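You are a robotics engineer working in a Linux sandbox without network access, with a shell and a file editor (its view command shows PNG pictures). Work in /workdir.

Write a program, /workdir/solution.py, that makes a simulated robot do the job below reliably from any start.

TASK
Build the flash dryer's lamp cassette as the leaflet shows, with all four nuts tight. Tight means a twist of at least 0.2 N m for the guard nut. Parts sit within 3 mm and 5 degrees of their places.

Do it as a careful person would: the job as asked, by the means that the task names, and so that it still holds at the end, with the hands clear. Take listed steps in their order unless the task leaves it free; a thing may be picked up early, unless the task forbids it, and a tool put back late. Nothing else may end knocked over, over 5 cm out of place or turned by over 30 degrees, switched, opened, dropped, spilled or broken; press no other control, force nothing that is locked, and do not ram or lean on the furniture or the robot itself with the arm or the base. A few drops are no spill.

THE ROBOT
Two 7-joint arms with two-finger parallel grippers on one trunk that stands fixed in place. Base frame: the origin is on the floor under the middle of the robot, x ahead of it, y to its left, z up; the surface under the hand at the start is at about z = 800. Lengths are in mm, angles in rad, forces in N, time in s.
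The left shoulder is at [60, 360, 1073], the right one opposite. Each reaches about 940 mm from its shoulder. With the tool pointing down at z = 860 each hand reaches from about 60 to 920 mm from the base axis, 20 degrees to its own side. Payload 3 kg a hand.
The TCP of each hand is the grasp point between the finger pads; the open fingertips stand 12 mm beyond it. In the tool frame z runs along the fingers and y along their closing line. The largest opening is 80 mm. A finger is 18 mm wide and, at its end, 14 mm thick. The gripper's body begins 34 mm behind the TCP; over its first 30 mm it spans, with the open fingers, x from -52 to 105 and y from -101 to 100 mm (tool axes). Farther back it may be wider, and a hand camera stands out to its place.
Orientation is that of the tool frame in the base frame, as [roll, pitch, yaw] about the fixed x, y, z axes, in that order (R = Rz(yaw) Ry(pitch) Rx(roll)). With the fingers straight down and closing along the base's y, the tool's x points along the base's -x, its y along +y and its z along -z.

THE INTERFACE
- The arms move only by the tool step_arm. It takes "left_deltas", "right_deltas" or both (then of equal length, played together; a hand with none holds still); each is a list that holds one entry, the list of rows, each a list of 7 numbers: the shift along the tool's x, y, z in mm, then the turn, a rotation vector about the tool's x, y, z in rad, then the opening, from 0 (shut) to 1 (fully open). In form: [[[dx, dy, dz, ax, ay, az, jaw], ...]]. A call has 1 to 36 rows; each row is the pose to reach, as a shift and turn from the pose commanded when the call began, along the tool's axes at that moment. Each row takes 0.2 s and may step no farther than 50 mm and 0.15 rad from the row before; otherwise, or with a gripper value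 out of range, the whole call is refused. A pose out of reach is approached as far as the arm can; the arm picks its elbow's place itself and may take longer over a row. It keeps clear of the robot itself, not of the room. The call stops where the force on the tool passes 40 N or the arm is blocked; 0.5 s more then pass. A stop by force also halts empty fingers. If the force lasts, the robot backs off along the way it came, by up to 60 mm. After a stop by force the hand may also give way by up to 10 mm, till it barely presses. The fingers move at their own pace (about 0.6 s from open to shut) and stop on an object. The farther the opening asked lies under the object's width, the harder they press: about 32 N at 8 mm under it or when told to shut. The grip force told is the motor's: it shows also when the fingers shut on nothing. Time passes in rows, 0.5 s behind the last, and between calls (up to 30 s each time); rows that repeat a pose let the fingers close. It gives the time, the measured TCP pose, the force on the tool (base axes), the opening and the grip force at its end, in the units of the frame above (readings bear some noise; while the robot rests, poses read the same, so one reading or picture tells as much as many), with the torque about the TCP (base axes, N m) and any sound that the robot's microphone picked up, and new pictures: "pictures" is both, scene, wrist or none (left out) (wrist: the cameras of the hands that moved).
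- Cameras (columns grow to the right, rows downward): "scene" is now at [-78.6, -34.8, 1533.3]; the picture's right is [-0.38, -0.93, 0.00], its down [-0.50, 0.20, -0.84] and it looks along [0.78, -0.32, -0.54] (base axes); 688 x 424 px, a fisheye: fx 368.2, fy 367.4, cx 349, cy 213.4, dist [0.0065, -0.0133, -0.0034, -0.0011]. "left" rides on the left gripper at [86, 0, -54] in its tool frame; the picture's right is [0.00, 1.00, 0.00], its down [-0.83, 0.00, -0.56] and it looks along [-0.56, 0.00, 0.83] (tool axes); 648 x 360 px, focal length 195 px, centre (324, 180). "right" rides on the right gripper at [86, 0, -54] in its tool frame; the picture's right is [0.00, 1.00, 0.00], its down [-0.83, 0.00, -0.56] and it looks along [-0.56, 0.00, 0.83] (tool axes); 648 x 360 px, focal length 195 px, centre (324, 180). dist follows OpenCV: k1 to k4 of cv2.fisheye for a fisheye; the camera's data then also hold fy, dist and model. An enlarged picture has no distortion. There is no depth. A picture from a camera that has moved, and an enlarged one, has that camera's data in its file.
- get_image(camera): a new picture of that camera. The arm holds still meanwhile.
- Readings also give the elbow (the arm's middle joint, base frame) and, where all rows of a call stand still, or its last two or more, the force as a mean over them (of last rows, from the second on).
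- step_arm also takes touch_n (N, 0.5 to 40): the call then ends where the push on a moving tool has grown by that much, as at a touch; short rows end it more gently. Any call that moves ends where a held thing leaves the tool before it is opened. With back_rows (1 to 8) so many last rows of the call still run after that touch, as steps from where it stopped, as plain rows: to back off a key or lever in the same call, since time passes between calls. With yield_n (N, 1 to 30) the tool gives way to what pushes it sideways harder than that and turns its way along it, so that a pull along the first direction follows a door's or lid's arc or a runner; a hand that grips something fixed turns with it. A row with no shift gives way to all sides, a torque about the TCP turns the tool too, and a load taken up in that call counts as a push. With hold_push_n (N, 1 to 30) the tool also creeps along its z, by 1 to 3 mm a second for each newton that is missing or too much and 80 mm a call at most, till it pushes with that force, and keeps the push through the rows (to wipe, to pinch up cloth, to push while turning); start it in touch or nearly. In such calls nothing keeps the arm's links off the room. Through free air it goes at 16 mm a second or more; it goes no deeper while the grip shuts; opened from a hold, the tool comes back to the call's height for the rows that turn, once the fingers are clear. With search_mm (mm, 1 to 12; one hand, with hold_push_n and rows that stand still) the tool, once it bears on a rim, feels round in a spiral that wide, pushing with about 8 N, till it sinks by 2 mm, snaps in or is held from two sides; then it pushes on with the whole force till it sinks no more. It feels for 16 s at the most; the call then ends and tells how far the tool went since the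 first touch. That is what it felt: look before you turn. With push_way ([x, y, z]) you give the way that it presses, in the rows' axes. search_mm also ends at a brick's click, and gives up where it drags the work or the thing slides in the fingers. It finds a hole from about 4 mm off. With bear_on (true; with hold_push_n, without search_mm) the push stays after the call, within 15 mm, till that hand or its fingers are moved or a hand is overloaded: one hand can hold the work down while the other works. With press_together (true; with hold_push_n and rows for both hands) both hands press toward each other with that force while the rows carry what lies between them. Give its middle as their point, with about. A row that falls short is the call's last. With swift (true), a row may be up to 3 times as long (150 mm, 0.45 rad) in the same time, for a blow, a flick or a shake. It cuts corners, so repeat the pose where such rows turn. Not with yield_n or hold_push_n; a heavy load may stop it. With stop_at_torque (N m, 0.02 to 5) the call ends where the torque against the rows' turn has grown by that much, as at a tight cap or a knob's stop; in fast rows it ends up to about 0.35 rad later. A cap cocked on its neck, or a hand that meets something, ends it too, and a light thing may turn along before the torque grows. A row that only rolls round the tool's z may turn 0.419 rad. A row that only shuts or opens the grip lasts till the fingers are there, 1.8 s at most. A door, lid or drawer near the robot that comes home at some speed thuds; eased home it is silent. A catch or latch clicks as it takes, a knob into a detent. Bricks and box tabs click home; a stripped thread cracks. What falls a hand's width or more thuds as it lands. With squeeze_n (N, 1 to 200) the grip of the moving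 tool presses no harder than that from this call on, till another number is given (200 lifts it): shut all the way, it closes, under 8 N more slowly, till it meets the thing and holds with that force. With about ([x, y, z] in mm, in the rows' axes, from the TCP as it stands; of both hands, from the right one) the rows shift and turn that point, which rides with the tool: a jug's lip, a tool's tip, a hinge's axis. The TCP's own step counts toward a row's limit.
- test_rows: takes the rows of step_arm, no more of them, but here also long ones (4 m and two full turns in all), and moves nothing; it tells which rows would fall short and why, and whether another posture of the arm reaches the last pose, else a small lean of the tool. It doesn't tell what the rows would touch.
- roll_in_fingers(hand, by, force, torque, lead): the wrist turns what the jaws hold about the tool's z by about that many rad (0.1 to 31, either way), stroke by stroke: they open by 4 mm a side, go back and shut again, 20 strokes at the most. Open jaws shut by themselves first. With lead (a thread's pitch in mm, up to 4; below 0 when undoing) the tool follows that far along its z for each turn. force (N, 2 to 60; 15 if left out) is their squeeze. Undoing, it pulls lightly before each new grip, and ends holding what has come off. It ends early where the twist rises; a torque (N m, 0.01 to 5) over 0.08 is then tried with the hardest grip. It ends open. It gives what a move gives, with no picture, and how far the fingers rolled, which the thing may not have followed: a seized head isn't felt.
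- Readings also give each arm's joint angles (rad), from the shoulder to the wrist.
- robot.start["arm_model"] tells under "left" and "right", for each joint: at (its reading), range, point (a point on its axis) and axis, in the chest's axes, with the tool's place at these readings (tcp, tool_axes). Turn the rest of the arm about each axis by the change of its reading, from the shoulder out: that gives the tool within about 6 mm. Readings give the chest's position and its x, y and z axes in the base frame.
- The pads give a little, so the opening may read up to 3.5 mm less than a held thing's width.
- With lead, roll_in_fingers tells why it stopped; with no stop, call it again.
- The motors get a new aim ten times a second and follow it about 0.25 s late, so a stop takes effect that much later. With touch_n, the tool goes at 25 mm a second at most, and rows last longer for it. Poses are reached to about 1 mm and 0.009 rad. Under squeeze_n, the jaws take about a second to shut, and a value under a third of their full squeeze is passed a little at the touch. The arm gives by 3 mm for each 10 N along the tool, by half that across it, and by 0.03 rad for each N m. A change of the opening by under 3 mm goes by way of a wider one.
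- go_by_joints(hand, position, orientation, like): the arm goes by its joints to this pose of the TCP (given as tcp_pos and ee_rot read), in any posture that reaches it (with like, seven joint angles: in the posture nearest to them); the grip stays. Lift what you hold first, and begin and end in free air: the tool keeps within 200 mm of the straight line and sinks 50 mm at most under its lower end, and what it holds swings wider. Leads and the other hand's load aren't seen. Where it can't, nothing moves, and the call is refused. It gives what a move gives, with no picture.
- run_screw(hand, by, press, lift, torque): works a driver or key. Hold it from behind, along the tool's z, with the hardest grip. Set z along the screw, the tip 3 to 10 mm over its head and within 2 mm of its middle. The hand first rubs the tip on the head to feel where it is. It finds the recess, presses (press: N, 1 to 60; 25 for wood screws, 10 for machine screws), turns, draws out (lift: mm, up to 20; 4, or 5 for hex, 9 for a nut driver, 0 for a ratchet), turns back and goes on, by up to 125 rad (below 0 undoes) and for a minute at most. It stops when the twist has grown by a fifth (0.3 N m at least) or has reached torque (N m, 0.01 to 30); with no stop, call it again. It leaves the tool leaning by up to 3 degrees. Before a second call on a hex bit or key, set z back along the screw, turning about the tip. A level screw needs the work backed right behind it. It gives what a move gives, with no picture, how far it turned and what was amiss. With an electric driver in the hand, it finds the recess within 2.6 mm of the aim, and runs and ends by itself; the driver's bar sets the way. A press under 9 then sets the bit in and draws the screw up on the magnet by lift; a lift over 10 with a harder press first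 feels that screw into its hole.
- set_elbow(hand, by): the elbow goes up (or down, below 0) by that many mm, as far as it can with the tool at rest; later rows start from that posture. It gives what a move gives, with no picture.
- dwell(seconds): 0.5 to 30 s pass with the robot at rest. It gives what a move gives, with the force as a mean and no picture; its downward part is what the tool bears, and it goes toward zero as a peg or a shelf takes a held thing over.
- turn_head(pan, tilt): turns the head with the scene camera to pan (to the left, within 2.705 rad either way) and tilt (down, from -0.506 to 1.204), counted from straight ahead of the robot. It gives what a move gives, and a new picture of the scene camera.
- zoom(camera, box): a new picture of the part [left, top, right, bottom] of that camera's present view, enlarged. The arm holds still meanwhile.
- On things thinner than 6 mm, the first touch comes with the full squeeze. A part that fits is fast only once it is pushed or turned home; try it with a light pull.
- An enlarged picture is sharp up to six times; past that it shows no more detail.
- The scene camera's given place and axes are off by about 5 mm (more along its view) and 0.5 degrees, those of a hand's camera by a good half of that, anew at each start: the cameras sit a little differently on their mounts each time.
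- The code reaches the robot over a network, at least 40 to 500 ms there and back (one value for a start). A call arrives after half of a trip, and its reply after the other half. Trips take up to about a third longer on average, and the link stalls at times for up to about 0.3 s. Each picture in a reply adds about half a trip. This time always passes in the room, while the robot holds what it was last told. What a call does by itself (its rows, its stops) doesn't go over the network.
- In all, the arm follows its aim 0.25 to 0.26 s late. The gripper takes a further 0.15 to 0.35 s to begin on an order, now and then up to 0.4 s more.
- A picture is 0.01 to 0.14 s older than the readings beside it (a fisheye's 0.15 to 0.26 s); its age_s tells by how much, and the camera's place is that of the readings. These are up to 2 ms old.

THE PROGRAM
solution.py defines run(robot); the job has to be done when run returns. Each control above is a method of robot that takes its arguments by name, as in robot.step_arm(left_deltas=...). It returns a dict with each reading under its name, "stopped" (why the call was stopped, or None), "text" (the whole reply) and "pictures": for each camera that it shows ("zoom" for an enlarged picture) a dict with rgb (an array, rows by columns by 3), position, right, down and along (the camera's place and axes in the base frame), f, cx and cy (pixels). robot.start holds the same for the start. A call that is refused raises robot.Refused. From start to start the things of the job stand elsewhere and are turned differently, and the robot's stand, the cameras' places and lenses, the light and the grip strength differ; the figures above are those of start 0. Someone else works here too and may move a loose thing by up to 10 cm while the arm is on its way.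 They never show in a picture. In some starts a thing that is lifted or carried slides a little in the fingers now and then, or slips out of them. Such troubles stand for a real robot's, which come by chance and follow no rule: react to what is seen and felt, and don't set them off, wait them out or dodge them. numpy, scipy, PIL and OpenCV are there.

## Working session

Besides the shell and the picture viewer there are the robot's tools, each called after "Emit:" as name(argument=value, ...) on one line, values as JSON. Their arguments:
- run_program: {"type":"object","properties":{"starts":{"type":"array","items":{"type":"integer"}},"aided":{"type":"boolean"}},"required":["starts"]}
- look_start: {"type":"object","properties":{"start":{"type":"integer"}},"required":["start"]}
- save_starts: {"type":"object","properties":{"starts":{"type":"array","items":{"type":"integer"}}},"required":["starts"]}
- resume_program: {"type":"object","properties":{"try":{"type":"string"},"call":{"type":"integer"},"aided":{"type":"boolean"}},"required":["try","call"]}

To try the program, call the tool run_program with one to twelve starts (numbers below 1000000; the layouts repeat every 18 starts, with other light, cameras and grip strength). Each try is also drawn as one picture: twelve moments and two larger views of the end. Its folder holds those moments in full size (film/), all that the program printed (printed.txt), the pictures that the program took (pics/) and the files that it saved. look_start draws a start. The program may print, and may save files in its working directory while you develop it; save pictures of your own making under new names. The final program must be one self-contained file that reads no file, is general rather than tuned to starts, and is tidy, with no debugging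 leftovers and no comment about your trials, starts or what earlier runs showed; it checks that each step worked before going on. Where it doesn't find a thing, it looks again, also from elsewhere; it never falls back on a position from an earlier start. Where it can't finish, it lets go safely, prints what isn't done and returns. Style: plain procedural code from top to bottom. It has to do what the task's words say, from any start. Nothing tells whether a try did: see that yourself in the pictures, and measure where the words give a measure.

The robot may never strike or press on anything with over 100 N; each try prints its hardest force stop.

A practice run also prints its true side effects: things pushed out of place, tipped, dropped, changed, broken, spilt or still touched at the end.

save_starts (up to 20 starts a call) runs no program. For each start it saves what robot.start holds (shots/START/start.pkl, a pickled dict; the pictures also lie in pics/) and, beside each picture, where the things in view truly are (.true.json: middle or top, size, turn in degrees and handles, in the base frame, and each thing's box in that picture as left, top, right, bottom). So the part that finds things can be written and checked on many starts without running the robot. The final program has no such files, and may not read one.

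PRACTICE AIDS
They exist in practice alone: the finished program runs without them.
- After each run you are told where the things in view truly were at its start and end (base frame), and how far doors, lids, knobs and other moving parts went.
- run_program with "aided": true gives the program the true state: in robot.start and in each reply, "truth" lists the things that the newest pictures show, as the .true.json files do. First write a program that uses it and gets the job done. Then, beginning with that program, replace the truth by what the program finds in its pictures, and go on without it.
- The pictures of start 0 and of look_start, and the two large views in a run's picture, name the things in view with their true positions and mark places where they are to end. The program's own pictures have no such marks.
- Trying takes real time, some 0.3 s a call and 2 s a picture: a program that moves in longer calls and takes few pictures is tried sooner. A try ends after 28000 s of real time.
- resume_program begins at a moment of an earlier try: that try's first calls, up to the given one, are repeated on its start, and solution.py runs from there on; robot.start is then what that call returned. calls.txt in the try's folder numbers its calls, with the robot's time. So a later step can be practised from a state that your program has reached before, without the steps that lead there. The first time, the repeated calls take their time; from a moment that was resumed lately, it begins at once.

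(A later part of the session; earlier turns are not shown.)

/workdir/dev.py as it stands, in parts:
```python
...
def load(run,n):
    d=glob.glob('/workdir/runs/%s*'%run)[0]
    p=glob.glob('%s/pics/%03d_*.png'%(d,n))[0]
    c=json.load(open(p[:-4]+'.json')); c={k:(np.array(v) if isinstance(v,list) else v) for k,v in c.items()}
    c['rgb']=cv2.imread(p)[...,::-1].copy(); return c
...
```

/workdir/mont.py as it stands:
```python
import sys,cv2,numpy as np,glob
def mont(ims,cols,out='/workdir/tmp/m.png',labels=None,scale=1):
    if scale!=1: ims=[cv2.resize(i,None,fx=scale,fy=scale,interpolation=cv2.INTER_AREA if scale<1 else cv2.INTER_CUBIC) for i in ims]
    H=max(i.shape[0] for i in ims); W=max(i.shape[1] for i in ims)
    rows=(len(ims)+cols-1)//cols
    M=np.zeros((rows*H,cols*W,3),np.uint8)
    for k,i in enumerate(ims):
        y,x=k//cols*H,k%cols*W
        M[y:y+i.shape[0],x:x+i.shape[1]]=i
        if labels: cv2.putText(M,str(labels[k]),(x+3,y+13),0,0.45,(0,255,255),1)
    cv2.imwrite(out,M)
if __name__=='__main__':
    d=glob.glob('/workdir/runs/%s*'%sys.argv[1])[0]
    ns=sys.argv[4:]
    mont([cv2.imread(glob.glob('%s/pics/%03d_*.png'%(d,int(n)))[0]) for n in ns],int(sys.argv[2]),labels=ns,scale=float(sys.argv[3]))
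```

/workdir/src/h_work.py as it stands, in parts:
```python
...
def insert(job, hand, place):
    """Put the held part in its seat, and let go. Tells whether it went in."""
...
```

```bash
cd /workdir && cat src/d_world.py
```

```text
# ---------------------------------------------------------------- the height map

MAP_CORNER, MAP_SIZE = np.array([-330.0, -620.0]), (850, 1240)


def cells_of(job, points):
    """The cells of the height map (1 mm each) under the points."""
    cells = np.round(points[..., :2] - job["bench"][:2, 3] - MAP_CORNER).astype(int)
    return np.clip(cells[..., 0], 0, MAP_SIZE[0] - 1), np.clip(cells[..., 1], 0, MAP_SIZE[1] - 1)


def level(job, above_plate):
    return job["bench"][2, 3] + above_plate


def stamp(job, heights, shape, T):
    """Raise the height map to the top of a thing."""
    rows, columns = cells_of(job, carry(T, shape["skin"]))
    window = np.s_[rows.min():rows.max() + 1, columns.min():columns.max() + 1]
    flat = np.mgrid[window].reshape(2, -1).T + job["bench"][:2, 3] + MAP_CORNER
    sky = carry(inverse(T), np.column_stack([flat, np.full(len(flat), level(job, 400))]))
    top = level(job, 400) - 500 * first_hit(shape, sky, np.tile(-500 * T[2, :3], (len(sky), 1)))
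    heights[window] = np.maximum(heights[window], top.reshape(heights[window].shape))


def fixed_heights(job):
    """The height map of the bench without any parts."""
    heights = np.full(MAP_SIZE, level(job, -100), np.float32)
    for box in JIG["blocks"]:
        stamp(job, heights, model(blocks=[box]), job["bench"])
    stamp(job, heights, CASSETTE, job["bench"])
    stamp(job, heights, LEAFLET, job["leaflet"])
    return heights


def terrain(job, *without):
    """The height map with all known parts but these. Its widened copies are kept with it."""
    heights = job["fixed"].copy()
    for part in job["parts"]:
        if not any(part is other for other in without):
            stamp(job, heights, SHAPES[part["kind"]], part["pose"])
    return {0: heights}


def headroom(job, ground, points, margin):
    """How far each point lies over the ground, once that is widened (or narrowed) by margin."""
    if margin not in ground:
        ground[margin] = (cv2.dilate if margin > 0 else cv2.erode)(ground[0], disc(abs(margin)))
    return points[..., 2] - ground[margin][cells_of(job, points)]


def obstacles(job, near, without=None):
    """The known things that could hide something at this pose."""
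    things = [(SHAPES[part["kind"]], part["pose"]) for part in job["parts"] if part is not without]
    things += [(CASSETTE, job["bench"]), (BOARD_ALONE, job["bench"])]
    return [(shape, T) for shape, T in things if distance(T, near) < shape["radius"] + 130]


def rests_along(job, ground, shape, T, eye):
    """The poses on the line of sight at which a model rests on the ground, the lowest first."""
    way = (T[:3, 3] - eye) / (T[2, 3] - eye[2])
    skin = carry(T, shape["skin"])
    rises = np.arange(level(job, TABLE_TOP), level(job, 60), 0.5) - skin[:, 2].min()
    free = (headroom(job, ground, skin + rises[:, None, None] * way, -3) > -0.3).all(1)
    rests = free & ~np.append(False, free[:-1])
    return [shifted(T, rise * way) for rise in rises[rests]] or [T]


# ---------------------------------------------------------------- finding the parts

COUNTS = dict(guard=1, bar=2, lamp=4, nut=4, saddle=8)
SMALL = ("saddle", "nut")
CORES = dict({kind: cloud([box + [[1], [-1]] for box in shape["blocks"]], 5)
              for kind, shape in SHAPES.items() if shape["blocks"]},
             lamp=0.7 * SHAPES["lamp"]["skin"], nut=0.7 * SHAPES["nut"]["skin"])
GRID = 2.0
FLAT, FREE = (3, 3, 1e-3, 1e-5, 1e-5, 0.15), (3, 3, 3, 0.2, 0.2, 0.2)


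def leeway_of(kind):
    return FREE if kind in SMALL else (3, 3, 3, 0.03, 0.03, 0.1)


def tints(rgb):
    """Log brightness, redness and blueness."""
    red, green, blue = np.moveaxis(np.log(rgb.astype(np.float32) + 6), -1, 0)
    return np.stack([green, red - green, blue - green], -1)


def likeness(kind, tint):
    """From 0 to 1, how much a tint, taken against the board's, is that of a kind of thing."""
    light, red, blue = np.moveaxis(tint, -1, 0)
    if kind == "plate":
        tests = [(-0.17 - red) / 0.05, (blue - 0.24) / 0.05, (light + 0.5) / 0.15]
    elif kind == "guard":
        tests = [(blue - 0.13) / 0.07, (0.1 - abs(red + 0.14)) / 0.04, (light + 0.8) / 0.2]
    elif kind == "bar":
        tests = [(-0.7 - light) / 0.3, blue / 0.15]
    elif kind == "lamp":
        tests = [(red - 0.25) / 0.15, (blue + 2.2 * red) / 0.2]
    elif kind == "nut":
        tests = [(-blue - 1.6 * red - 0.12) / 0.15, (red + 0.15) / 0.05]
    else:
        tests = [(light - 0.18) / 0.25, (blue - 0.1) / 0.07]
    return np.clip(np.min(tests, axis=0), 0, 1)


def top_view(views, corner, size, z):
    """The level plane at z as the views show it: its points, their tints, and which are seen."""
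    flat = np.moveaxis(np.mgrid[0:size[0]:GRID, 0:size[1]:GRID], 0, -1) + corner
    points = np.dstack([flat, np.full(flat.shape[:2], z)])
    rgb, seen = np.zeros(points.shape, np.uint8), np.zeros(flat.shape[:2], bool)
    for view in views:
        pixels = project(view, points)
        inside = in_picture(view, pixels)
        rgb[inside] = sample(cv2.GaussianBlur(view["rgb"], (0, 0), 1), pixels)[inside]
        seen |= inside
    return points, tints(rgb), seen


def stencil(boxes, yaw, rim):
    """A filter that answers 1 to filled rectangles (x and y spans) with an empty rim around them."""
    half = int((max(np.linalg.norm(np.abs(box).max(1)) for box in boxes) + rim) / GRID) + 1
    cells = np.moveaxis(np.mgrid[-half:half + 1, -half:half + 1], 0, -1) * GRID @ pose(turn=yaw * UP)[:2, :2]
    inside = np.zeros(cells.shape[:2], np.float32)
    for box in boxes:
        low, high = np.transpose(box)
        inside[((cells >= low) & (cells <= high)).all(-1)] = 1
    around = cv2.dilate(inside, disc(int(rim / GRID))) - cv2.dilate(inside, disc(int(rim / GRID / 2)))
    return inside / inside.sum() - 0.7 * around / around.sum()


def best_fits(like, boxes, yaws, rim):
    """For each cell, the best answer of the stencil and the yaw that gives it."""
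    answers = np.array([cv2.filter2D(like, -1, stencil(boxes, yaw, rim), borderType=cv2.BORDER_CONSTANT)
                        for yaw in yaws])
    return answers.max(0), np.asarray(yaws)[answers.argmax(0)]


def peak(values):
    return np.unravel_index(values.argmax(), values.shape)


def footprint(kind):
    """The rectangles that a part fills from above, the yaws to try, and the least answer worth a look."""
    if kind in SMALL:
        return [((-10, 10), (-10, 10))], [0.0], 0.07
    if kind == "lamp":
        return [((-76, 76), (-6, 6))], np.arange(0, 180, 3) * DEG, 0.3
    return [box.T[:2] for box in SHAPES[kind]["blocks"]], np.arange(0, 180, 3) * DEG, 0.3


def resting_turns(kind):
    """The ways in which a small part can lie on a flat surface, at all yaws."""
    if kind == "nut":
        lies = [((0, 0, 0), 15), ((180, 0, 0), 15)] + [((tilt, 0, 0), 360) for tilt in (20, 38, 57, 90, 120, 150)]
    else:
        lies = [((0, 0, 0), 180), ((180, 0, 0), 180), ((90, 0, 0), 360), ((0, 90, 0), 360)]
    return [pose(turn=yaw * DEG * UP) @ pose(turn=np.array(tip) * DEG)
            for tip, whole in lies for yaw in range(0, whole, 15 if kind == "nut" else 10)]


def leaning_turns():
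    """The ways in which a saddle can lean on an edge."""
    leans = [pose(turn=28 * DEG * axis) for axis in ring((0, 0, 0), UP, 1, 8)]
    return [lean @ T for lean in leans for T in resting_turns("saddle")[::2]]


def merit(views, shape, T, others):
    share, count = agreement(views, shape, T, others, 0.6)
    return (share - 0.5) * count


def best_refined(views, shape, poses, leeway, others):
    fits = [refine(views, shape, T, leeway, (2.5, 1.8, 1.2, 0.8), others) for T in poses]
    return max(fits, key=lambda T: merit(views, shape, T, others))


def showing(views, shape, T):
    return [view for view in views if in_picture(view, project(view, carry(T, shape["skin"]))).mean() > 0.15]


def fit_small(job, ground, views, kind, place):
    """The pose of a saddle or nut that is seen from one side near this place."""
    shape, eye = SHAPES[kind], views[0]["pose"][:3, 3]
    T = rests_along(job, ground, shape, pose(place), eye)[0]
    views = [min(views, key=lambda view: abs(project(view, place) - np.divide(view["rgb"].shape[1::-1], 2)).max())]
    others = obstacles(job, T)
    sight = pose_of_axes(place, (0, 1, 0), place - eye)
    shifts = lattice((1.5 * sight[:3, 0], 9), (1.5 * sight[:3, 1], 7))
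    found = search(views, shape, [T @ turn for turn in resting_turns(kind)], shifts, 1.2, others)
    T = best_refined(views, shape, found[:5], (3, 3, 1, 0.1, 0.1, 0.15), others)
    uneven = np.ptp(headroom(job, ground, T[:3, 3] + lattice((3 * X, 9), (3 * Y, 9)), 0)) > 3
    if kind == "saddle" and uneven and agreement(views, shape, T, others, 0.6)[0] < 0.85:
        shifts = lattice((1.5 * sight[:3, 0], 4), (1.5 * sight[:3, 1], 4))
        found = search(views, shape, [pose(T[:3, 3]) @ turn for turn in leaning_turns()], shifts, 1.6, others)
        T = best_refined(views, shape, found[:6] + [T], (3, 3, 1, 0.2, 0.2, 0.2), others)
    return best_refined(views, shape, rests_along(job, ground, shape, T, eye), FLAT, others)


def fit_long(job, ground, views, kind, place, yaw):
    """The pose of a lamp, a bar or the guard that is seen from one side near this place and yaw."""
    shape, eye, T = SHAPES[kind], views[0]["pose"][:3, 3], pose(place, yaw * UP)
    views, others = showing(views, shape, T), obstacles(job, T)
    if not views:
        return T
    poses = [P @ pose(turn=(roll * DEG, 0, 0)) for P in rests_along(job, ground, shape, T, eye)
             for roll in ((0, 90) if kind == "bar" else (0,))]
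    poses = [turned(P, k * DEG * UP) for P in poses for k in range(-3, 4)]
    found = search(views, shape, poses, lattice((1.5 * T[:3, 0], 9), (1.5 * T[:3, 1], 7)), 1.2, others)
    T = best_refined(views, shape, found[:3], FLAT, others)
    return best_refined(views, shape, rests_along(job, ground, shape, T, eye), FLAT, others)


def board_tint(job, view):
    """The board's tint in a wide view. Other things are told by how their tints differ from it."""
    points, tint, seen = top_view([view], job["bench"][:2, 3] + BOARD[0, :2], np.ptp(BOARD, axis=0), level(job, -8))
    beside = abs(carry(inverse(job["bench"]), points)).max(2) > 130
    return np.median(tint[seen & beside], axis=0)


def colouring(views, kind, T, others):
    """How much the pictures have a part's colour where it would show."""
    likes = []
    for view in views:
        eye, points = view["pose"][:3, 3], carry(T, CORES[kind])
        pixels = project(view, points)
        shown = in_picture(view, pixels) & ~hidden(points, eye, [*view["fingers"], *others])
        likes += list(likeness(kind, tints(sample(view["rgb"], pixels[None])[0]) - view["board"])[shown])
    return np.mean(likes) if likes else 0.0


def is_there(views, kind, T, others):
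    """Whether the pictures show such a part at this pose, by its edges and its colour."""
    share, edges = agreement(views, SHAPES[kind], T, others, 0.8)
    coloured = colouring(views, kind, T, others)
    trace('   there?', kind, T, share, edges, coloured)
    if kind == "saddle":
        return (share - 0.45) * edges > 18
    return edges > 25 and share > 0.4 and coloured > 0.1


def find_parts(job, views):
    """Add the parts that these views, all from one place, show and that are not known yet."""
    points, tint, seen = top_view(views, job["bench"][:2, 3] + (-230, -520), (620, 1040), level(job, 4))
    eye, local = views[0]["pose"][:3, 3], carry(inverse(job["bench"]), points)
    tint -= views[0]["board"]
    shade = cv2.medianBlur(np.clip(-100 * tint[..., 0] * seen, 0, 50).astype(np.uint8), 31) / 100
    tint[..., 0] += 0.6 * shade
    on_table = eye + (points - eye) * (level(job, TABLE_TOP) - eye[2]) / (level(job, 4) - eye[2])
    seen &= (abs(local[..., 1]) < TABLE[1, 1]) & (local[..., 0] > TABLE[0, 0] - 10)

    def covered(shape, T):
        mask = hidden(on_table.reshape(-1, 3), eye, [(shape, T)]).reshape(seen.shape)
        return cv2.dilate(mask.astype(np.uint8), disc(1)) > 0

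    known = [(SHAPES[part["kind"]], part["pose"]) for part in job["parts"]]
    for shape, T in [(LEAFLET, job["leaflet"]), *views[0]["fingers"], *known]:
        seen &= ~covered(shape, T)
    for kind, count in COUNTS.items():
        boxes, yaws, least = footprint(kind)
        untried, answer = np.ones(seen.shape, bool), None
        for _ in range(count + 6):
            if len(parts_of(job, kind)) >= count:
                break
            if answer is None:
                answer, yaw = best_fits(likeness(kind, tint) * seen, boxes, yaws, 30 if kind in SMALL else 12)
            cell = peak(answer * untried)
            if answer[cell] < least:
                break
            untried &= np.linalg.norm(points - points[cell], axis=2) > 12
            if kind in SMALL:
                T = fit_small(job, terrain(job), views, kind, points[cell])
            else:
                T = fit_long(job, terrain(job), views, kind, points[cell], yaw[cell])
            if is_there(views, kind, T, obstacles(job, T)):
                job["parts"].append(dict(kind=kind, pose=T, views=showing(views, SHAPES[kind], T), tries=0))
                seen, answer = seen & ~covered(SHAPES[kind], T), None


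def parts_of(job, kind):
    return [part for part in job["parts"] if part["kind"] == kind]


def forget(job, part):
    job["parts"] = [other for other in job["parts"] if other is not part]


def sits_in(job, part, seat):
    """Whether a part is in this place. A nut is once it is started on its stud."""
    kind, off = seat[0], inverse(job["bench"] @ seat[1]) @ part["pose"]
    if kind != part["kind"] or np.hypot(*off[:2, 3]) > 2.8 or abs(off[2, 3]) > dict(saddle=2.2, nut=10).get(kind, 3.5):
        return False
    alike = SYMMETRIES[kind][(SYMMETRIES[kind] * off).sum((1, 2)).argmax()]
    return turn_between(off, alike) < (8 if kind == "nut" else 4) * DEG


def is_seated(job, part):
    return any(sits_in(job, part, seat) for seat in SEATS)


def open_seats(job):
    return [seat for seat in SEATS if not any(sits_in(job, part, seat) for part in job["parts"])]


def find_bench(view):
    """The rough pose of the cassette in a wide view, or None."""
    points, tint, seen = top_view([view], (350, -700), (750, 1400), TABLE_HEIGHT - TABLE_TOP)
    middle = seen & (abs(points[..., 0] - 700) < 180) & (abs(points[..., 1]) < 420)
    warm = middle & (tint[..., 2] < np.median(tint[middle][:, 2]))
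    frame = [((-104, 104), (74, 114)), ((-104, 104), (-114, -74)), ((80, 104), (-74, 74)), ((-104, -80), (-74, 74))]
    like = likeness("plate", tint - np.median(tint[warm], axis=0)) * seen
    answer, yaw = best_fits(like, frame, np.arange(-40, 41, 4) * DEG, 24)
    cell = peak(answer)
    trace('bench', answer[cell])
    if answer[cell] < 0.25:
        return None
    return refine([view], CASSETTE, pose(points[cell], yaw[cell] * UP), FLAT, (8, 6, 4, 3))


def find_leaflet(job, view):
    """The pose of the leaflet, which leans back behind the board, or None."""
    behind = [job["bench"] @ pose((270, 0, TABLE_TOP + 3), yaw * DEG * UP) @ pose(turn=(0, 29.4 * DEG, 0))
              for yaw in range(-30, 31, 2)]
    found = search([view], LEAFLET, behind, lattice(((6, 0, 0), 16), ((0, 6, 0), 30)), 7)
    fits = [refine([view], LEAFLET, T, (9, 9, 0.3, 0.003, 0.02, 0.05), (10, 6, 4, 2)) for T in found[:3]]
    T = max(fits, key=lambda T: agreement([view], LEAFLET, T, within=1.5)[0])
    trace('leaflet', agreement([view], LEAFLET, T, within=1.5), inverse(job['bench']) @ T)
    return T if agreement([view], LEAFLET, T, within=1.5)[0] > 0.5 else None
```

```bash
cd /workdir && cat src/e_arm.py src/f_look.py
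```

```text
# ---------------------------------------------------------------- the arms

SIDES = dict(left=1, right=-1)
DOWN = pose(turn=(0, np.pi, 0))
WIDEST, SHUT, FINGERTIP = 80.0, 0.0, 12.0
WRIST_BACK, WRIST_ASIDE, FULL_STRETCH, MOST_TWIST = 207.0, 88.0, 715.0, 150 * DEG
FINGER_POINTS, HAND_POINTS = cloud(finger_blocks(0.01), 4.5), cloud(HAND_BLOCKS, 10)
WRIST_POINTS = np.vstack([ring((0, y, 0), (0, 1, 0), 58, 18) for y in range(-120, 121, 12)])
CLEARANCE = 20.0
PARKED_JOINTS = [-0.72, -0.3, 0.0, 2.4, 0.0, 1.1, -0.72]


def tool_pose(place, yaw=0.0, lean=(0, 0, 0)):
    """The tool pointing down with this yaw, then leaning by a level rotation vector."""
    return pose(place, lean) @ pose(turn=yaw * UP) @ DOWN


def pad_upward(T):
    """The steepest way up that runs along the finger pads."""
    return unit(UP - T[:3, 1] * T[2, 1])


def shoulder(job, hand):
    return np.add(job["readings"]["chest position"], (60, 360 * SIDES[hand], 0))


def arm_span(job, hand, tools):
    return tools[..., :3, 3] - WRIST_BACK * tools[..., :3, 2] - shoulder(job, hand)


def posture(job, hand, tools):
    """For tool poses: how far the arm is stretched, and the last joint from the middle of its range."""
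    x, y, z = np.einsum("...i,...ij->j...", arm_span(job, hand, tools), tools[..., :3, :3])
    return np.hypot(np.hypot(x, y) - WRIST_ASIDE, z), wrapped(np.arctan2(-y, -x) + SIDES[hand] * np.pi / 4)


def strain(job, hand, tools):
    """How awkward tool poses are for an arm; inf for those it cannot take."""
    stretch, twist = posture(job, hand, tools)
    lean = np.arccos(np.clip(-tools[..., 2, 2], -1, 1))
    cost = (lean / 0.5) ** 2 + np.maximum((stretch - FULL_STRETCH) / 20 + 1, 0) ** 2 + (twist / MOST_TWIST) ** 6
    return np.where((stretch < FULL_STRETCH) & (abs(twist) < MOST_TWIST) & (lean < 51 * DEG), cost, np.inf)


def room_for_hand(job, ground, hand, T, gap, margin=2):
    """The least height of fingers, hand and wrist over the ground."""
    outward = pose_of_axes(T[:3, 3], np.cross(T[:3, 2], arm_span(job, hand, T)), T[:3, 2])
    body = np.vstack([carry(T, HAND_POINTS), carry(outward, WRIST_POINTS - (WRIST_ASIDE, 0, WRIST_BACK))])
    fingers = carry(T, FINGER_POINTS + np.sign(FINGER_POINTS) * (0, gap / 2, 0))
    return min(headroom(job, ground, fingers, margin).min(), headroom(job, ground, body, max(margin, 5)).min() - 2)


def call(job, control, **arguments):
    """Use one of the robot's controls and keep the readings."""
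    reply = getattr(job["robot"], control)(**arguments)
    job["readings"].update(reply)
    trace_call(job, control, arguments, reply)
    return reply


def reading(job, hand, name):
    return np.array(job["readings"][hand + "_" + name])


def tool_now(job, hand):
    return pose(reading(job, hand, "tcp_pos"), Rotation.from_euler("xyz", reading(job, hand, "ee_rot")).as_rotvec())


def steps(A, B, stride):
    """The rows of the straight way from A to B."""
    count = int(max(distance(A, B) / stride, turn_between(A, B) / 0.12)) + 1
    return [between(A, B, k / count) for k in range(1, count + 1)]


def step_rows(job, hand, rows, opening=None, **options):
    """Run rows of shifts and turns. Tells whether the tool got through unstopped."""
    if opening is not None:
        job["openings"][hand] = opening
    rows = [[*map(float, row), job["openings"][hand] / WIDEST] for row in rows]
    return not call(job, "step_arm", **{hand + "_deltas": [rows]}, **options)["stopped"]


def follow(job, hand, poses, opening=None, **options):
    """Move the tool through the poses, a row each. Tells whether it got through unstopped."""
    for first in range(0, len(poses), 36):
        rows = inverse(tool_now(job, hand)) @ poses[first:first + 36]
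        if not step_rows(job, hand, [[*T[:3, 3], *turn_of(T)] for T in rows], opening, **options):
            return False
    return True


def set_fingers(job, hand, opening, **options):
    step_rows(job, hand, [np.zeros(6)], opening, **options)
    return reading(job, hand, "finger_gap")


def feel_to(job, hand, T, force=6.0):
    """Move slowly and straight to a pose. Tells whether the tool got there without a touch."""
    return follow(job, hand, steps(tool_now(job, hand), T, 5.0), touch_n=force)


def bearing(job, hand, T):
    """A tool pose as place, yaw and lean. The yaw counts whole turns as the wrist has to."""
    lean = unit(np.cross(-UP, T[:3, 2])) * angle_between(-UP, T[:3, 2])
    x, y, _ = arm_span(job, hand, T)
    rough = np.arctan2(y, x) + posture(job, hand, T)[1] - SIDES[hand] * np.pi / 4
    return np.array([*T[:3, 3], rough + wrapped(yaw_of(pose(turn=-lean) @ T @ DOWN) - rough), *lean])


def through(stops, stride=40.0):
    """The rows that lead through some bearings."""
    tools = []
    for a, b in zip(stops, stops[1:]):
        way = b - a
        count = int(max(np.linalg.norm(way[:3]) / stride, (abs(way[3]) + np.linalg.norm(way[4:])) / 0.125)) + 1
        tools += [tool_pose(at[:3], at[3], at[4:]) for at in np.linspace(a, b, count + 1)[1:]]
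    return tools


def safe_height(job, ground, hand, T):
    """How high the tool must be at this place for hand and load to pass over everything."""
    gap = max(job["openings"][hand], reading(job, hand, "finger_gap"))
    room = room_for_hand(job, ground, hand, T, gap, 12)
    if job["held"]:
        load = carry(T @ inverse(job["held"]["grip"]), SHAPES[job["held"]["kind"]]["skin"])
        room = min(room, headroom(job, ground, load, 12).min())
    return max(T[2, 3] + CLEARANCE - room, level(job, 50))


def travel(job, hand, goal, opening=None):
    """Take the tool over everything on the bench to the goal, or to a safe height above it."""
    if opening is not None:
        job["openings"][hand] = opening
    ground, now = terrain(job), tool_now(job, hand)
    ways = []
    for retreat in (0, 60, 120, 180):
        stops = np.array([bearing(job, hand, T) for T in (now, now, goal, goal)])
        stops[1:3, 0] = np.minimum(stops[1:3, 0], stops[:, 0].max() - retreat)
        stops[:, 2] = np.maximum(stops[:, 2], max(safe_height(job, ground, hand, T) for T in through(stops, 16)))
        stretch = posture(job, hand, np.array(through(stops)))[0].max()
        ways.append((stops[:, 2].mean() + retreat / 3 + 20 * max(stretch - FULL_STRETCH, 0), stops))
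    stops = min(ways, key=lambda way: way[0])[1]
    top, over = raised(now, stops[0, 2] - now[2, 3]), raised(goal, stops[3, 2] - goal[2, 3])
    end = raised(goal, max(safe_height(job, ground, hand, goal) - goal[2, 3], 0))
    trace('  travel', hand, now, '->', end, 'at', stops[:, 2], stops[:, 0])
    arrived = follow(job, hand, steps(now, top, 25) + through(stops) + steps(over, end, 20) + [end])
    return arrived and distance(tool_now(job, hand), end) < 12 and turn_between(tool_now(job, hand), end) < 0.1


def parking_pose(hand):
    return tool_pose((380, 640 * SIDES[hand], 1080))


def park(job, hand):
    """Take a hand that is high in the air to its side, with the elbow out of the scene camera's view."""
    T = parking_pose(hand)
    try:
        call(job, "go_by_joints", hand=hand, position=T[:3, 3].tolist(), like=PARKED_JOINTS,
             orientation=Rotation.from_matrix(T[:3, :3]).as_euler("xyz").tolist())
    except job["robot"].Refused:
        follow(job, hand, through([bearing(job, hand, tool_now(job, hand)), bearing(job, hand, T)]))


def use_hand(job, hand):
    """Let this hand (or none) work over the bench; the other one waits at its side."""
    if job["hand"] not in (hand, None):
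        travel(job, job["hand"], parking_pose(job["hand"]))
        park(job, job["hand"])
    job["hand"] = hand


# ---------------------------------------------------------------- looking

MOUNT = pose_of_axes((86.2, 0, -54), (-0.8273, 0, -0.5617), (-0.5617, 0, 0.8273))
MOUNT_LEEWAY = (4, 4, 4, 0.008, 0.008, 0.008, 0.005, 0.003, 0.003)
TILES = [(-90, 370), (-90, -370), (170, 310), (170, -310), (-90, 120), (-90, -120), (130, 0)]
LOOKOUTS = [("left", 130, 330), ("left", 140, 80), ("left", -110, 330), ("left", -90, 80),
            ("right", 140, -100), ("right", 130, -330), ("right", -110, -330), ("right", -90, -100)]


def corrected(view, x):
    """A view with corrections to its camera's place, turn, focal length and centre."""
    return dict(view, pose=view["pose"] @ pose(x[:3], x[3:6]), f=view["f"] * (1 + x[6]),
                centre=view["centre"] + view["f"] * x[7:9])


def zoom(job, camera, middle, height):
    """A view of the part of a camera's picture around this pixel."""
    size = np.array(job["robot"].start["pictures"][camera]["rgb"].shape[1::-1])
    box = np.round(np.multiply(min(height, size[1]), (1 if camera == "scene" else size[0] / size[1], 1)))
    corner = np.clip(np.round(middle - box / 2), 0, size - box)
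    picture = call(job, "zoom", camera=camera, box=[int(v) for v in (*corner, *(corner + box))])["pictures"]["zoom"]
    view = dict(rgb=picture["rgb"], pose=pose_of_axes(picture["position"], picture["down"], picture["along"]),
                f=picture["f"], centre=np.array([picture["cx"], picture["cy"]]) - 0.5,
                fingers=[], slopes={}, board=job["board tints"].get(camera))
    if camera in SIDES:
        job["offsets"][camera].append((tool_now(job, camera) @ MOUNT - view["pose"])[:3, 3])
        view["pose"] = shifted(view["pose"], np.mean(job["offsets"][camera][-12:], axis=0))
        view["tool"] = view["pose"] @ inverse(MOUNT)
        own = finger_blocks(reading(job, camera, "finger_gap") - 1) + HAND_BLOCKS[:1]
        view["fingers"] = [(model(blocks=own), view["tool"])]
    trace_view(job, camera, view)
    return corrected(view, job["corrections"][camera])


def hand_view(job, hand, points, margin):
    """A view of these points and margin mm around them from a hand's camera."""
    whole = job["robot"].start["pictures"][hand]
    camera = dict(pose=tool_now(job, hand) @ MOUNT, f=whole["f"], centre=np.array([whole["cx"], whole["cy"]]))
    camera = corrected(camera, job["corrections"][hand])
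    around = np.vstack([points + margin * way for way in (*np.eye(3), *-np.eye(3))])
    pixels = np.clip(project(camera, around), 0, whole["rgb"].shape[1::-1])
    width, height = np.ptp(pixels, axis=0)
    return zoom(job, hand, (pixels.min(0) + pixels.max(0)) / 2, max(height, width / 1.8, 60))


def whole_view(job, hand):
    return zoom(job, hand, np.zeros(2), np.inf)


def scene_view(job, point, height):
    """A view around a point from the scene camera, this many pixels high."""
    whole = job["scene picture"]
    local = carry(inverse(pose_of_axes(whole["position"], whole["down"], whole["along"])), point)
    lens = np.array([[whole["f"], 0, whole["cx"]], [0, whole["fy"], whole["cy"]], [0, 0, 1]])
    middle = cv2.fisheye.distortPoints((local[:2] / local[2])[None, None], lens, np.array(whole["dist"]))
    return zoom(job, "scene", middle[0, 0], height)


def face(job, point):
    x, y, z = point - job["scene picture"]["position"]
    reply = call(job, "turn_head", pan=float(np.arctan2(y, x)), tilt=float(np.arctan2(-z, np.hypot(x, y))))
    job["scene picture"] = reply["pictures"]["scene"]
    call(job, "dwell", seconds=0.5)


def locate_bench(job):
    """Find cassette and leaflet roughly, with the scene camera."""
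    for x, y in ((700, -50), (700, 250), (700, -350), (550, 0)):
        face(job, np.array([x, y, TABLE_HEIGHT]))
        view = scene_view(job, (x, y, TABLE_HEIGHT), 300)
        job["bench"] = find_bench(view)
        if job["bench"] is not None:
            job["board tints"]["scene"] = board_tint(job, view)
            face(job, job["bench"][:3, 3])
            if locate_leaflet(job):
                return
    raise RuntimeError("the cassette and its leaflet are not to be seen")


def locate_leaflet(job):
    leaflet = find_leaflet(job, scene_view(job, carry(job["bench"], (330, 0, 100)), 200))
    if leaflet is not None:
        job["leaflet"] = leaflet
        job["fixed"] = fixed_heights(job)
    return leaflet is not None


def within_reach(job, hand, place, spin, lean):
    """A tool pose at this place or nearer, spun from the arm's plane and leaning away from the shoulder."""
    outward = unit((place - shoulder(job, hand)) * (1, 1, 0))
    T = tool_pose(place, np.arctan2(outward[1], outward[0]) + spin, lean * np.cross(outward, UP))
    while posture(job, hand, T)[0] > FULL_STRETCH - 20:
        T = shifted(T, -5 * outward)
    return T


def calibrate_hand(job, hand):
    """Look at the cassette from all sides, and fit how the camera sits and where the cassette is."""
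    use_hand(job, hand)
    middle = job["bench"][:3, 3]
    outward = unit((middle - shoulder(job, hand)) * (1, 1, 0))
    views = []
    for spin, lean, short in ((85, 0, 10), (0, 25, 90), (-90, 0, 10), (-180, 25, 20)):
        T = within_reach(job, hand, middle - short * outward + 125 * UP, spin * SIDES[hand] * DEG, lean * DEG)
        travel(job, hand, T, WIDEST)
        views.append(hand_view(job, hand, carry(job["bench"], CASSETTE["skin"]), 8))
    rough = search(views, CASSETTE, [job["bench"]], lattice(((3, 0, 0), 8), ((0, 3, 0), 8)), 6)[0]

    def bench_at(x):
        return rough @ pose(x[9:12], x[12] * UP)

    x = adjust(lambda x: [(corrected(view, x), CASSETTE, bench_at(x)) for view in views],
               (*MOUNT_LEEWAY, 6, 6, 2, 0.02), (8, 7, 6, 5, 4, 3, 2, 1.5, 1, 1))
    views = [corrected(view, x) for view in views]
    trace('calibrated', hand, x[:3], x[3:9] * 1000, bench_at(x), [agreement([v], CASSETTE, bench_at(x)) for v in views])
    if agreement(views, CASSETTE, bench_at(x))[0] < 0.4:
        return False
    job["corrections"][hand], job["bench"] = x[:9], bench_at(x)
    job["board tints"][hand] = np.median([board_tint(job, view) for view in views], axis=0)
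    return True


def scene_views(job):
    use_hand(job, None)
    return [scene_view(job, carry(job["bench"], (x, y, 0)), 112) for x, y in TILES]


def calibrate_scene(job):
    """Fit how the scene camera sits, now that the hands have measured where the cassette is."""
    use_hand(job, None)
    view = scene_view(job, job["bench"][:3, 3], 112)
    rough = search([view], CASSETTE, [job["bench"]], lattice((2 * X, 18), (2 * Y, 14)), 3)[0]
    seen, expected = (project(view, T[:3, 3]) for T in (rough, job["bench"]))
    first = np.zeros(9)
    first[3:5] = (seen - expected)[::-1] * (1, -1) / view["f"]
    job["corrections"]["scene"] = first + adjust(lambda x: [(corrected(view, first + x), CASSETTE, job["bench"])],
                                                 (5, 5, 8, 0.01, 0.01, 0.01, 0.005, 0.001, 0.001), (5, 3, 2, 1.5, 1))
    trace('scene', job['corrections']['scene'][:3], job['corrections']['scene'][3:] * 1000, agreement([corrected(view, job['corrections']['scene'])], CASSETTE, job['bench']))


def all_found(job):
    return len(job["parts"]) == len(SEATS)


def survey(job):
    """Bring the list of parts up to date: from the scene camera, and from above for what that misses."""
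    views = scene_views(job)
    built = [kind for kind in SHAPES if any(is_seated(job, part) for part in parts_of(job, kind))]
    for part in job["parts"]:
        if part["kind"] in built[:-1] and is_seated(job, part):
            continue
        shape, others = SHAPES[part["kind"]], obstacles(job, part["pose"], part)
        near = showing(views, shape, part["pose"])
        if near and agreement(near, shape, part["pose"], others)[1] > 25:
            T = refine(near, shape, part["pose"], (1, 1, *FLAT[2:5], 0.01), (2.5, 1.5, 1), others)
            if not is_there(near, part["kind"], T, others):
                forget(job, part)
    find_parts(job, views)
    for hand, x, y in LOOKOUTS:
        if not all_found(job):
            use_hand(job, hand)
            travel(job, hand, within_reach(job, hand, carry(job["bench"], (x, y, 180)), 0, 0), WIDEST)
            middles = carry(job["bench"], list(itertools.product((x - 65, x + 65), (y - 60, y + 60), [0])))
            find_parts(job, [hand_view(job, hand, middle, 90) for middle in middles])
    job["surveyed"] = True


def refit_small(part, view, others):
    """A saddle's or nut's pose in a first close view. The earlier view helps to tell which side is up."""
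    kind, shape, before = part["kind"], SHAPES[part["kind"]], part["pose"]
    eye = (part["views"] + [view])[0]["pose"][:3, 3]
    sight = pose_of_axes(eye, Y, before[:3, 3] - eye)[:3, :3].T
    turns = [turned(before, k * DEG * UP) for k in (0, -8, 8)]
    T = search([view], shape, turns, lattice(*zip(2 * sight, (4, 4, 10))), 2, others)[0]
    T = best_refined([view], shape, [T], FREE, others)
    lies = products(turns_about(X, (0, 90, 180, 270)), turns_about(UP, (0, 90) if kind == "saddle" else (0,)))
    fits = []
    for lie in (*lies, *products(turns_about(Y, (90, 270)), turns_about(UP, (0, 90)))):
        pairs = [([v], best_refined([v], shape, [P @ lie], FREE, others))
                 for v, P in zip([view] + part["views"], (T, before))]
        fits.append((sum(merit(views, shape, P, others) for views, P in pairs), pairs[0][1]))
    return max(fits, key=lambda fit: fit[0])[1]


def refit(job, part, view, rough):
    """Fit a part's pose to a new view. Tells whether that shows the part there.

    A single view tells heights poorly, so the part is taken to lie level unless it clearly does not.
    """
    kind, shape, T = part["kind"], SHAPES[part["kind"]], part["pose"]
    ground, others = terrain(job, part), obstacles(job, T, part)
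    views = [view] if rough else part["views"] + [view]
    rests = []
    if rough and kind in SMALL:
        T = refit_small(part, view, others)
    else:
        rests = [fit_long(job, ground, views, kind, T[:3, 3], yaw_of(T))] if rough else []
        T = best_refined(views, shape, [T, *rests], FREE if kind in SMALL else (3, 3, 3, 0.03, 0.03, 0.1), others)
    trace('  refit', kind, part['pose'], '->', T, merit(views, shape, T, others))
    if not is_seated(job, dict(part, pose=T)):
        rests += rests_along(job, ground, shape, turned(T, righting(T)), view["pose"][:3, 3])
        rest = best_refined(views, shape, rests, FLAT, others)
        near = distance(rest, T) + shape["radius"] * turn_between(rest, T) < (3 if kind in SMALL else 6)
        sunk = headroom(job, ground, carry(T, shape["skin"]), -3).min() < -3
        trace('  rests', rest, near, sunk, merit(views, shape, rest, others))
        if near or merit(views, shape, rest, others) > (0.4 if sunk else 0.9) * merit(views, shape, T, others):
            T = rest
    part["pose"], part["views"] = T, [view]
    return is_there([view], kind, T, others)


def check_part(job, hand, part, rough):
    """Look at a part with a hand's camera. If it is not there, it is struck off the list."""
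    kind, T = part["kind"], part["pose"]
    views = [hand_view(job, hand, carry(T, SHAPES[kind]["skin"]), 28 if rough else 14)]
    if refit(job, part, views[0], rough):
        return True
    forget(job, part)
    if kind in SMALL:
        T = fit_small(job, terrain(job), views, kind, T[:3, 3])
    else:
        T = fit_long(job, terrain(job), views, kind, T[:3, 3], yaw_of(T))
    if is_there(views, kind, T, obstacles(job, T)):
        part["pose"] = T
        job["parts"].append(part)
        return True
    job["surveyed"] = False
    return False


def check_grip(job, hand):
    """Fit how the held part sits in the fingers, and where the cassette under it is by now."""
    part = job["held"]
    kind, shape = part["kind"], SHAPES[part["kind"]]
    skin = carry(tool_now(job, hand) @ inverse(part["grip"]), shape["skin"])
    close = skin if kind in SMALL else carry(tool_now(job, hand), [(0, 0, 10), (100, 0, 10)])
    views = [whole_view(job, hand), hand_view(job, hand, np.vstack([close, close - 25 * UP]), 12)]
    tool = views[-1]["tool"]
    frame = pose_of_axes(tool[:3, 3], tool[:3, 1], pad_upward(tool))
    T = tool @ inverse(part["grip"])
    pitches = [turned(T, k * (4 if kind in SMALL else 1.5) * DEG * tool[:3, 1], tool[:3, 3]) for k in range(-6, 7)]
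    shifts = lattice((frame[:3, 0], 12), (frame[:3, 2], 8))
    T, slid = (refine(views, shape, start, (2, 0.5, 2, 0.01, 0.1, 0.01), (2, 1.5, 1, 0.6), frame=frame)
               for start in (T, search(views, shape, pitches, shifts, 1)[0]))
    trace('  grip', inverse(part['grip']), '->', inverse(tool) @ T, inverse(tool) @ slid, merit(views, shape, T, ()), merit(views, shape, slid, ()))
    if merit(views, shape, slid, ()) > 1.2 * merit(views, shape, T, ()):
        T = slid
    if is_there(views, kind, T, ()):
        part["grip"] = inverse(T) @ tool
    follow_bench(job, views, [(shape, T)])


def follow_bench(job, views, others):
    """The board can creep on the table: fit the cassette anew, and move what is built with it."""
    others = others + [(SHAPES[part["kind"]], part["pose"]) for part in job["parts"]]
    bench = refine(views, CASSETTE, job["bench"], (0.5, 0.5, 0.01, 1e-4, 1e-4, 0.001), (2, 1.2, 0.8), others)
    trace('  bench', (bench - job['bench'])[:3, 3], yaw_of(bench) * 1000, agreement(views, CASSETTE, bench, others))
    if agreement(views, CASSETTE, bench, others)[0] > 0.35:
        for part in [part for part in job["parts"] if is_seated(job, part)]:
            part["pose"] = bench @ inverse(job["bench"]) @ part["pose"]
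        job["bench"] = bench
```

```bash
cd /workdir && cat build.py devtail.py dev.py ed.py t18.py
```

```text
"""build.py final | dev [STOP_AT] | resume RUN CALL [STOP_AT]"""
import sys,glob,re
s=''.join(open(f).read() for f in sorted(glob.glob('/workdir/src/*.py')))
a=sys.argv[1:]
if a[0]=='final': s=re.sub(r'(?m)^ *trace(_\w+)?\(.*\n','',s)
else:
    res=None
    if a[0]=='resume': res=(glob.glob('/workdir/runs/%s*'%a[1])[0]+'/states.pkl',int(a[2]));a=a[2:]
    s="import os\nos.environ['OPENBLAS_NUM_THREADS']='1'\n"+s+'\nRESUME=%r\nSTOP_AT=%d\n'%(res,int(a[1]) if a[1:] else -1)+open('/workdir/devtail.py').read()
compile(s,'s','exec');open('/workdir/solution.py','w').write(s);print(s.count('\n'),'lines')


import pickle, time, os, sys
cv2.setNumThreads(1)
LOG = open('log.txt', 'w'); DEV = dict(calls=0, t=0.0, t0=time.time(), views=0)
def fmt(a):
    if isinstance(a, np.ndarray) and a.shape == (4, 4):
        return '<%.1f %.1f %.1f y%.1f t%.1f>' % (*a[:3, 3], np.degrees(np.arctan2(a[1, 0], a[0, 0])), np.degrees(np.arccos(np.clip(a[2, 2], -1, 1))))
    if isinstance(a, np.ndarray) and a.shape == (): a = float(a)
    if isinstance(a, (float, np.floating)): return '%.2f' % a if abs(a) < 100 else '%.0f' % a
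    if isinstance(a, (tuple, list, np.ndarray)): return '(' + ' '.join(fmt(x) for x in a) + ')'
    return str(a)
def trace(*a): print('%d %.0f' % (DEV['calls'], DEV['t']), *[fmt(x) for x in a], file=LOG, flush=True)
USUAL = ('tcp_pos', 'ee_rot', 'contact_force', 'wrist_torque', 'finger_gap', 'gripper_force', 'joint angles', 'elbow', 'mean force', 'chest', 'head pan', 'joints allow', 'picture')
def trace_call(job, control, arguments, reply):
    DEV['calls'] += 1; DEV['t'] = reply.get('t', DEV['t'])
    if reply.get('truth'): DEV['truth'] = reply['truth']
    odd = [l[:150] for l in reply['text'].split('\n') if l and not l.startswith('t:') and not any(u in l[:45] for u in USUAL)]
    odd = ['touch' + l[14:17] if 'changed by as much as was asked' in l else l for l in odd]
    if odd and control != 'zoom': trace('    !', control, *odd)
def trace_view(job, camera, view):
    v = {k: x for k, x in corrected(view, job['corrections'][camera]).items() if k not in ('rgb', 'slopes', 'fingers')}
    v.update(camera=camera, call=DEV['calls'], gap=job['readings'].get(camera + '_finger_gap'), sum=int(view['rgb'].sum()), truth=DEV.pop('truth', None))
    with open('views.pkl', 'ab') as f: pickle.dump(v, f)
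def trace_state(job):
    keep = {k: v for k, v in job.items() if k not in ('robot', 'readings', 'fixed', 'parts', 'scene picture')}
    keep['parts'] = [dict(p, views=[]) for p in job['parts']]; keep['scene picture'] = dict(job['scene picture'], rgb=None)
    with open('states.pkl', 'ab') as f: pickle.dump((DEV['calls'], keep), f)
    trace('STATE', len(open_seats(job)), 'open; real %.0f cpu %.0f' % (time.time() - DEV['t0'], time.process_time()))
    score = (len(open_seats(job)), sum(bool(p.get('tight')) for p in job['parts'])); DEV['idle'] = DEV.get('idle', 0) + 1 if score == DEV.get('score') else 0; DEV['score'] = score
    if DEV['idle'] > 6 or os.path.exists('/workdir/STOP'): raise RuntimeError('dev: no progress')
    if len(open_seats(job)) <= STOP_AT: use_hand(job, None); raise RuntimeError('dev stop')
if RESUME:
    def prepare(job):
        with open(RESUME[0], 'rb') as f:
            while True:
                n, keep = pickle.load(f)
                if n == RESUME[1]: break
        job.update(keep); job['fixed'] = fixed_heights(job); DEV['calls'] = n
        job['robot'].start['pictures'] = pickle.load(open('/workdir/shots/0/start.pkl', 'rb'))['pictures']
        call(job, 'dwell', seconds=0.5)
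import json,glob,cv2,numpy as np,pickle
from mont import mont
np.set_printoptions(precision=2,suppress=True,linewidth=170)
def load(run,n):
    d=glob.glob('/workdir/runs/%s*'%run)[0]
    p=glob.glob('%s/pics/%03d_*.png'%(d,n))[0]
    c=json.load(open(p[:-4]+'.json')); c={k:(np.array(v) if isinstance(v,list) else v) for k,v in c.items()}
    c['rgb']=cv2.imread(p)[...,::-1].copy(); return c
def ray(c,u,v):
    d=c['along']+c['right']*(u-c['cx'])/c['f']+c['down']*(v-c['cy'])/c['f']; return d/np.linalg.norm(d)
def onz(c,u,v,z,ax=2):
    d=ray(c,u,v); return c['position']+d*(z-c['position'][ax])/d[ax]
def tri(*obs):
    A=np.zeros((3,3));b=np.zeros(3)
    for c,u,v in obs:
        d=ray(c,u,v);M=np.eye(3)-np.outer(d,d);A+=M;b+=M@c['position']
    return np.linalg.solve(A,b)
def mkview(c):
    T=np.eye(4); R=np.column_stack([c['right'],c['down'],c['along']]); u,s,vt=np.linalg.svd(R); T[:3,:3]=u@vt; T[:3,3]=c['position']
    return dict(rgb=c['rgb'],pose=T,f=c['f'],centre=np.array([c['cx']-.5,c['cy']-.5]),fingers=[],slopes={})
def draw(G,view,things,others=(),scale=1,gain=1):
    im=cv2.resize(view['rgb'][...,::-1],None,fx=scale,fy=scale,interpolation=cv2.INTER_CUBIC); im=np.clip(im*float(gain),0,255).astype(np.uint8)
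    cols=[(0,0,255),(0,255,0),(255,0,255),(255,255,0)]
    for k,(shape,T) in enumerate(things):
        p,w=G['shown_edges'](view,shape,T,others)
        for u,v in (G['project'](view,G['carry'](T,p))+.5)*scale-.5:
            cv2.circle(im,(int(u*16),int(v*16)),8,cols[k%4],-1,cv2.LINE_AA,4)
    return im
def fmt(a):
    if isinstance(a,np.ndarray) and a.shape==(4,4):
        return '<%.1f %.1f %.1f y%.1f t%.1f>'%(*a[:3,3],np.degrees(np.arctan2(a[1,0],a[0,0])),np.degrees(np.arccos(np.clip(a[2,2],-1,1))))
    if isinstance(a,(float,np.floating)): return '%.2f'%a
    if isinstance(a,(tuple,list,np.ndarray)): return '('+' '.join(fmt(x) for x in a)+')'
    return str(a)
def trace(*a): print(*[fmt(x) for x in a])
def src(G):
    for f in sorted(glob.glob('/workdir/src/*.py')): exec(compile(open(f).read(),f,'exec'),G)
def unpickle(p):
    out=[]
    with open(p,'rb') as f:
        while True:
            try: out.append(pickle.load(f))
            except EOFError: return out
class Run:
    """views by call number: R[n]; job state at or before call n: R.job(n)"""
    def __init__(s,G,run):
        s.G=G;s.d=glob.glob('/workdir/runs/%s*'%run)[0] if '_' not in run else '/workdir/runs/'+run;V=unpickle(s.d+'/views.pkl');P=sorted(glob.glob(s.d+'/pics/*_zoom.png'),key=lambda p:int(p.split('/')[-1].split('_')[0]))
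        assert len(V)==len(P),(len(V),len(P));s.V={v['call']:dict(v,path=p) for v,p in zip(V,P)};s.S=unpickle(s.d+'/states.pkl')
    def __getitem__(s,n):
        G=s.G;v=dict(s.V[n],rgb=cv2.imread(s.V[n]['path'])[...,::-1].copy(),slopes={},fingers=[])
        if v['camera']!='scene': v['fingers']=[(G['model'](blocks=G['finger_blocks'](v['gap']-1)+G['HAND_BLOCKS'][:1]),v['tool'])]
        return v
    def im(s,n,gain=1): return np.clip(cv2.imread(s.V[n]['path'])*float(gain),0,255).astype('uint8')
    def job(s,n):
        import copy
        j=copy.deepcopy([k for c,k in s.S if c<=n][-1]);j['readings']={'chest position':[0,0,1073]};j['fixed']=s.G['fixed_heights'](j);return j
    def show(s,ns,cols=3,scale=.66,gain=1): mont([s.im(n,gain) for n in ns],cols,labels=ns,scale=scale)
def edit(f,*pairs):
    import glob
    p=glob.glob('/workdir/src/%s_*.py'%f)[0] if len(f)==1 else f;s=open(p).read()
    for a,b in zip(pairs[::2],pairs[1::2]):
        if isinstance(a,tuple):
            i=s.index(a[0]);j=s.index(a[1],i+1) if a[1] else len(s);s=s[:i]+b+s[j:]
        else:
            assert s.count(a)==1,(s.count(a),a);s=s.replace(a,b)
    open(p,'w').write(s)
from dev import *
import time
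src(globals());G=globals()
base=Run(G,'016_start10').job(999)
for s in (4,10,12,15,16,14,17,8):
    th={}
    for f in glob.glob('/workdir/shots/%d/pics/*.true.json'%s):
        for t in json.load(open(f))['things']: th[tuple(t['centre'])]=t
    bars=[t['centre'] for t in th.values() if t['name']=='keeper bar'];c=np.mean(bars,0)
    job=dict(base,bench=pose((c[0]+128,c[1],820)),leaflet=shifted(base['leaflet'],(c[0]+128-675,c[1]+80-30,0)));job['fixed']=fixed_heights(job)
    job['parts']=[dict(kind='lamp',pose=pose((*t['centre'][:2],{806:806.4,807:806.4,818:818.4}.get(t['centre'][2],829)),t['yaw']*DEG*UP),tries=0,views=[]) for t in th.values() if t['name']=='quartz lamp' and t['centre'][2]!=829]
    p=max(job['parts'],key=lambda p:p['pose'][0,3])
    job['parts']+=[dict(kind=k,pose=job['bench']@T,tries=0) for k,T in SEATS[:11]]
    for _ in range(6):
        t0=time.time();pl=best_move(job,[p],SIDES,SEATS[11])
        trace(s,p['pose'],pl and (pl['hand'],pl['tool'],inverse(pl['grip']['pose']),pl['opening'],pl['seat'] is not None,pl['cost']),time.time()-t0)
        if pl: break
        g=terrain(job,p);sh=freeing_shift(job,g,p);st=sh is not None and best_drag(job,g,p,sh);trace('   ',sh,st,time.time()-t0)
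        if not st: break
        p['pose']=shifted(p['pose'],(st[2]-st[1])[:3,3]*(.5,.5,0))
```

```bash
cd /workdir && nproc && free -g && ls runs | tail -20 && python3 - <<'E'
import json,glob
for s in (4,12,16):
    th={}
    for f in glob.glob('/workdir/shots/%d/pics/*.true.json'%s):
        for t in json.load(open(f))['things']: th[tuple(t['centre'])]=t
    print(s,[(t['name'][:6],t['centre'],t.get('yaw')) for t in th.values()])
E
python3 - <<'E'
import sys;sys.path.insert(0,'/workdir')
from dev import *
mont([cv2.resize(cv2.imread(glob.glob('/workdir/shots/%d/pics/*scene.png'%s)[0])[100:424,0:500],None,fx=1.6,fy=1.6) for s in (4,12)],2)
E
```

```text
2
               total        used        free      shared  buff/cache   available
Mem:               3           0           3           0           0           3
Swap:              0           0           0
007_start0
008_start0
009_start4
010_start4
011_start4
012_start0
013_start0
013_start13
014_start0
014_start13
014_start3
015_start0
015_start13
015_start3
016_start0
016_start10
016_start11
016_start13
016_start3
016_start6
4 [('lamp s', [602.0, -35.0, 824.0], -177.0), ('lamp s', [905.0, 91.0, 812.0], -59.0), ('lamp s', [871.0, 171.0, 812.0], 150.0), ('lamp s', [627.0, 103.0, 824.0], 40.0), ('lamp s', [502.0, 191.0, 818.0], 123.0), ('lamp s', [536.0, -179.0, 824.0], 179.0), ('lamp s', [705.0, 78.0, 824.0], -123.0), ('lamp s', [670.0, 34.0, 824.0], -155.0), ('quartz', [652.0, 236.0, 807.0], 3.0), ('quartz', [754.0, 80.0, 829.0], -90.0), ('quartz', [792.0, 80.0, 829.0], -90.0), ('quartz', [867.0, -98.0, 806.0], 91.0), ('keeper', [547.0, 80.0, 825.0], -90.0), ('keeper', [547.0, -440.0, 825.0], -90.0), ('lamp g', [745.0, -440.0, 822.0], -90.0), ('guard ', [583.0, -438.0, 820.0], -1.0)]
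12 [('lamp s', [537.0, 201.0, 812.0], 96.0), ('lamp s', [903.0, 175.0, 824.0], 36.0), ('lamp s', [879.0, -16.0, 824.0], -93.0), ('lamp s', [711.0, 213.0, 824.0], -145.0), ('lamp s', [837.0, 381.0, 810.0], 105.0), ('lamp s', [541.0, 301.0, 810.0], -161.0), ('lamp s', [577.0, 40.0, 824.0], -9.0), ('lamp s', [638.0, 358.0, 824.0], -168.0), ('quartz', [766.0, 230.0, 829.0], -90.0), ('quartz', [804.0, 230.0, 829.0], -90.0), ('quartz', [842.0, 230.0, 829.0], -90.0), ('quartz', [957.0, 309.0, 807.0], -60.0), ('keeper', [597.0, 230.0, 825.0], -90.0), ('keeper', [597.0, -290.0, 825.0], -90.0), ('lamp g', [818.0, -321.0, 822.0], -88.0), ('guard ', [621.0, -457.0, 808.0], -110.0)]
16 [('lamp s', [594.0, 334.0, 812.0], -157.0), ('lamp s', [634.0, 217.0, 824.0], 26.0), ('lamp s', [521.0, -119.0, 824.0], 153.0), ('lamp s', [678.0, 290.0, 824.0], 109.0), ('lamp s', [670.0, 350.0, 812.0], 99.0), ('lamp s', [852.0, -5.0, 824.0], 76.0), ('lamp s', [730.0, 332.0, 812.0], 70.0), ('lamp s', [881.0, 55.0, 810.0], -132.0), ('quartz', [716.0, 180.0, 829.0], -90.0), ('quartz', [754.0, 180.0, 829.0], -90.0), ('quartz', [950.0, 244.0, 806.0], 109.0), ('quartz', [830.0, 180.0, 829.0], -90.0), ('keeper', [547.0, 180.0, 825.0], -90.0), ('keeper', [547.0, -340.0, 825.0], -90.0), ('lamp g', [745.0, -340.0, 822.0], -90.0), ('guard ', [497.0, 21.0, 808.0], 28.0)]
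```

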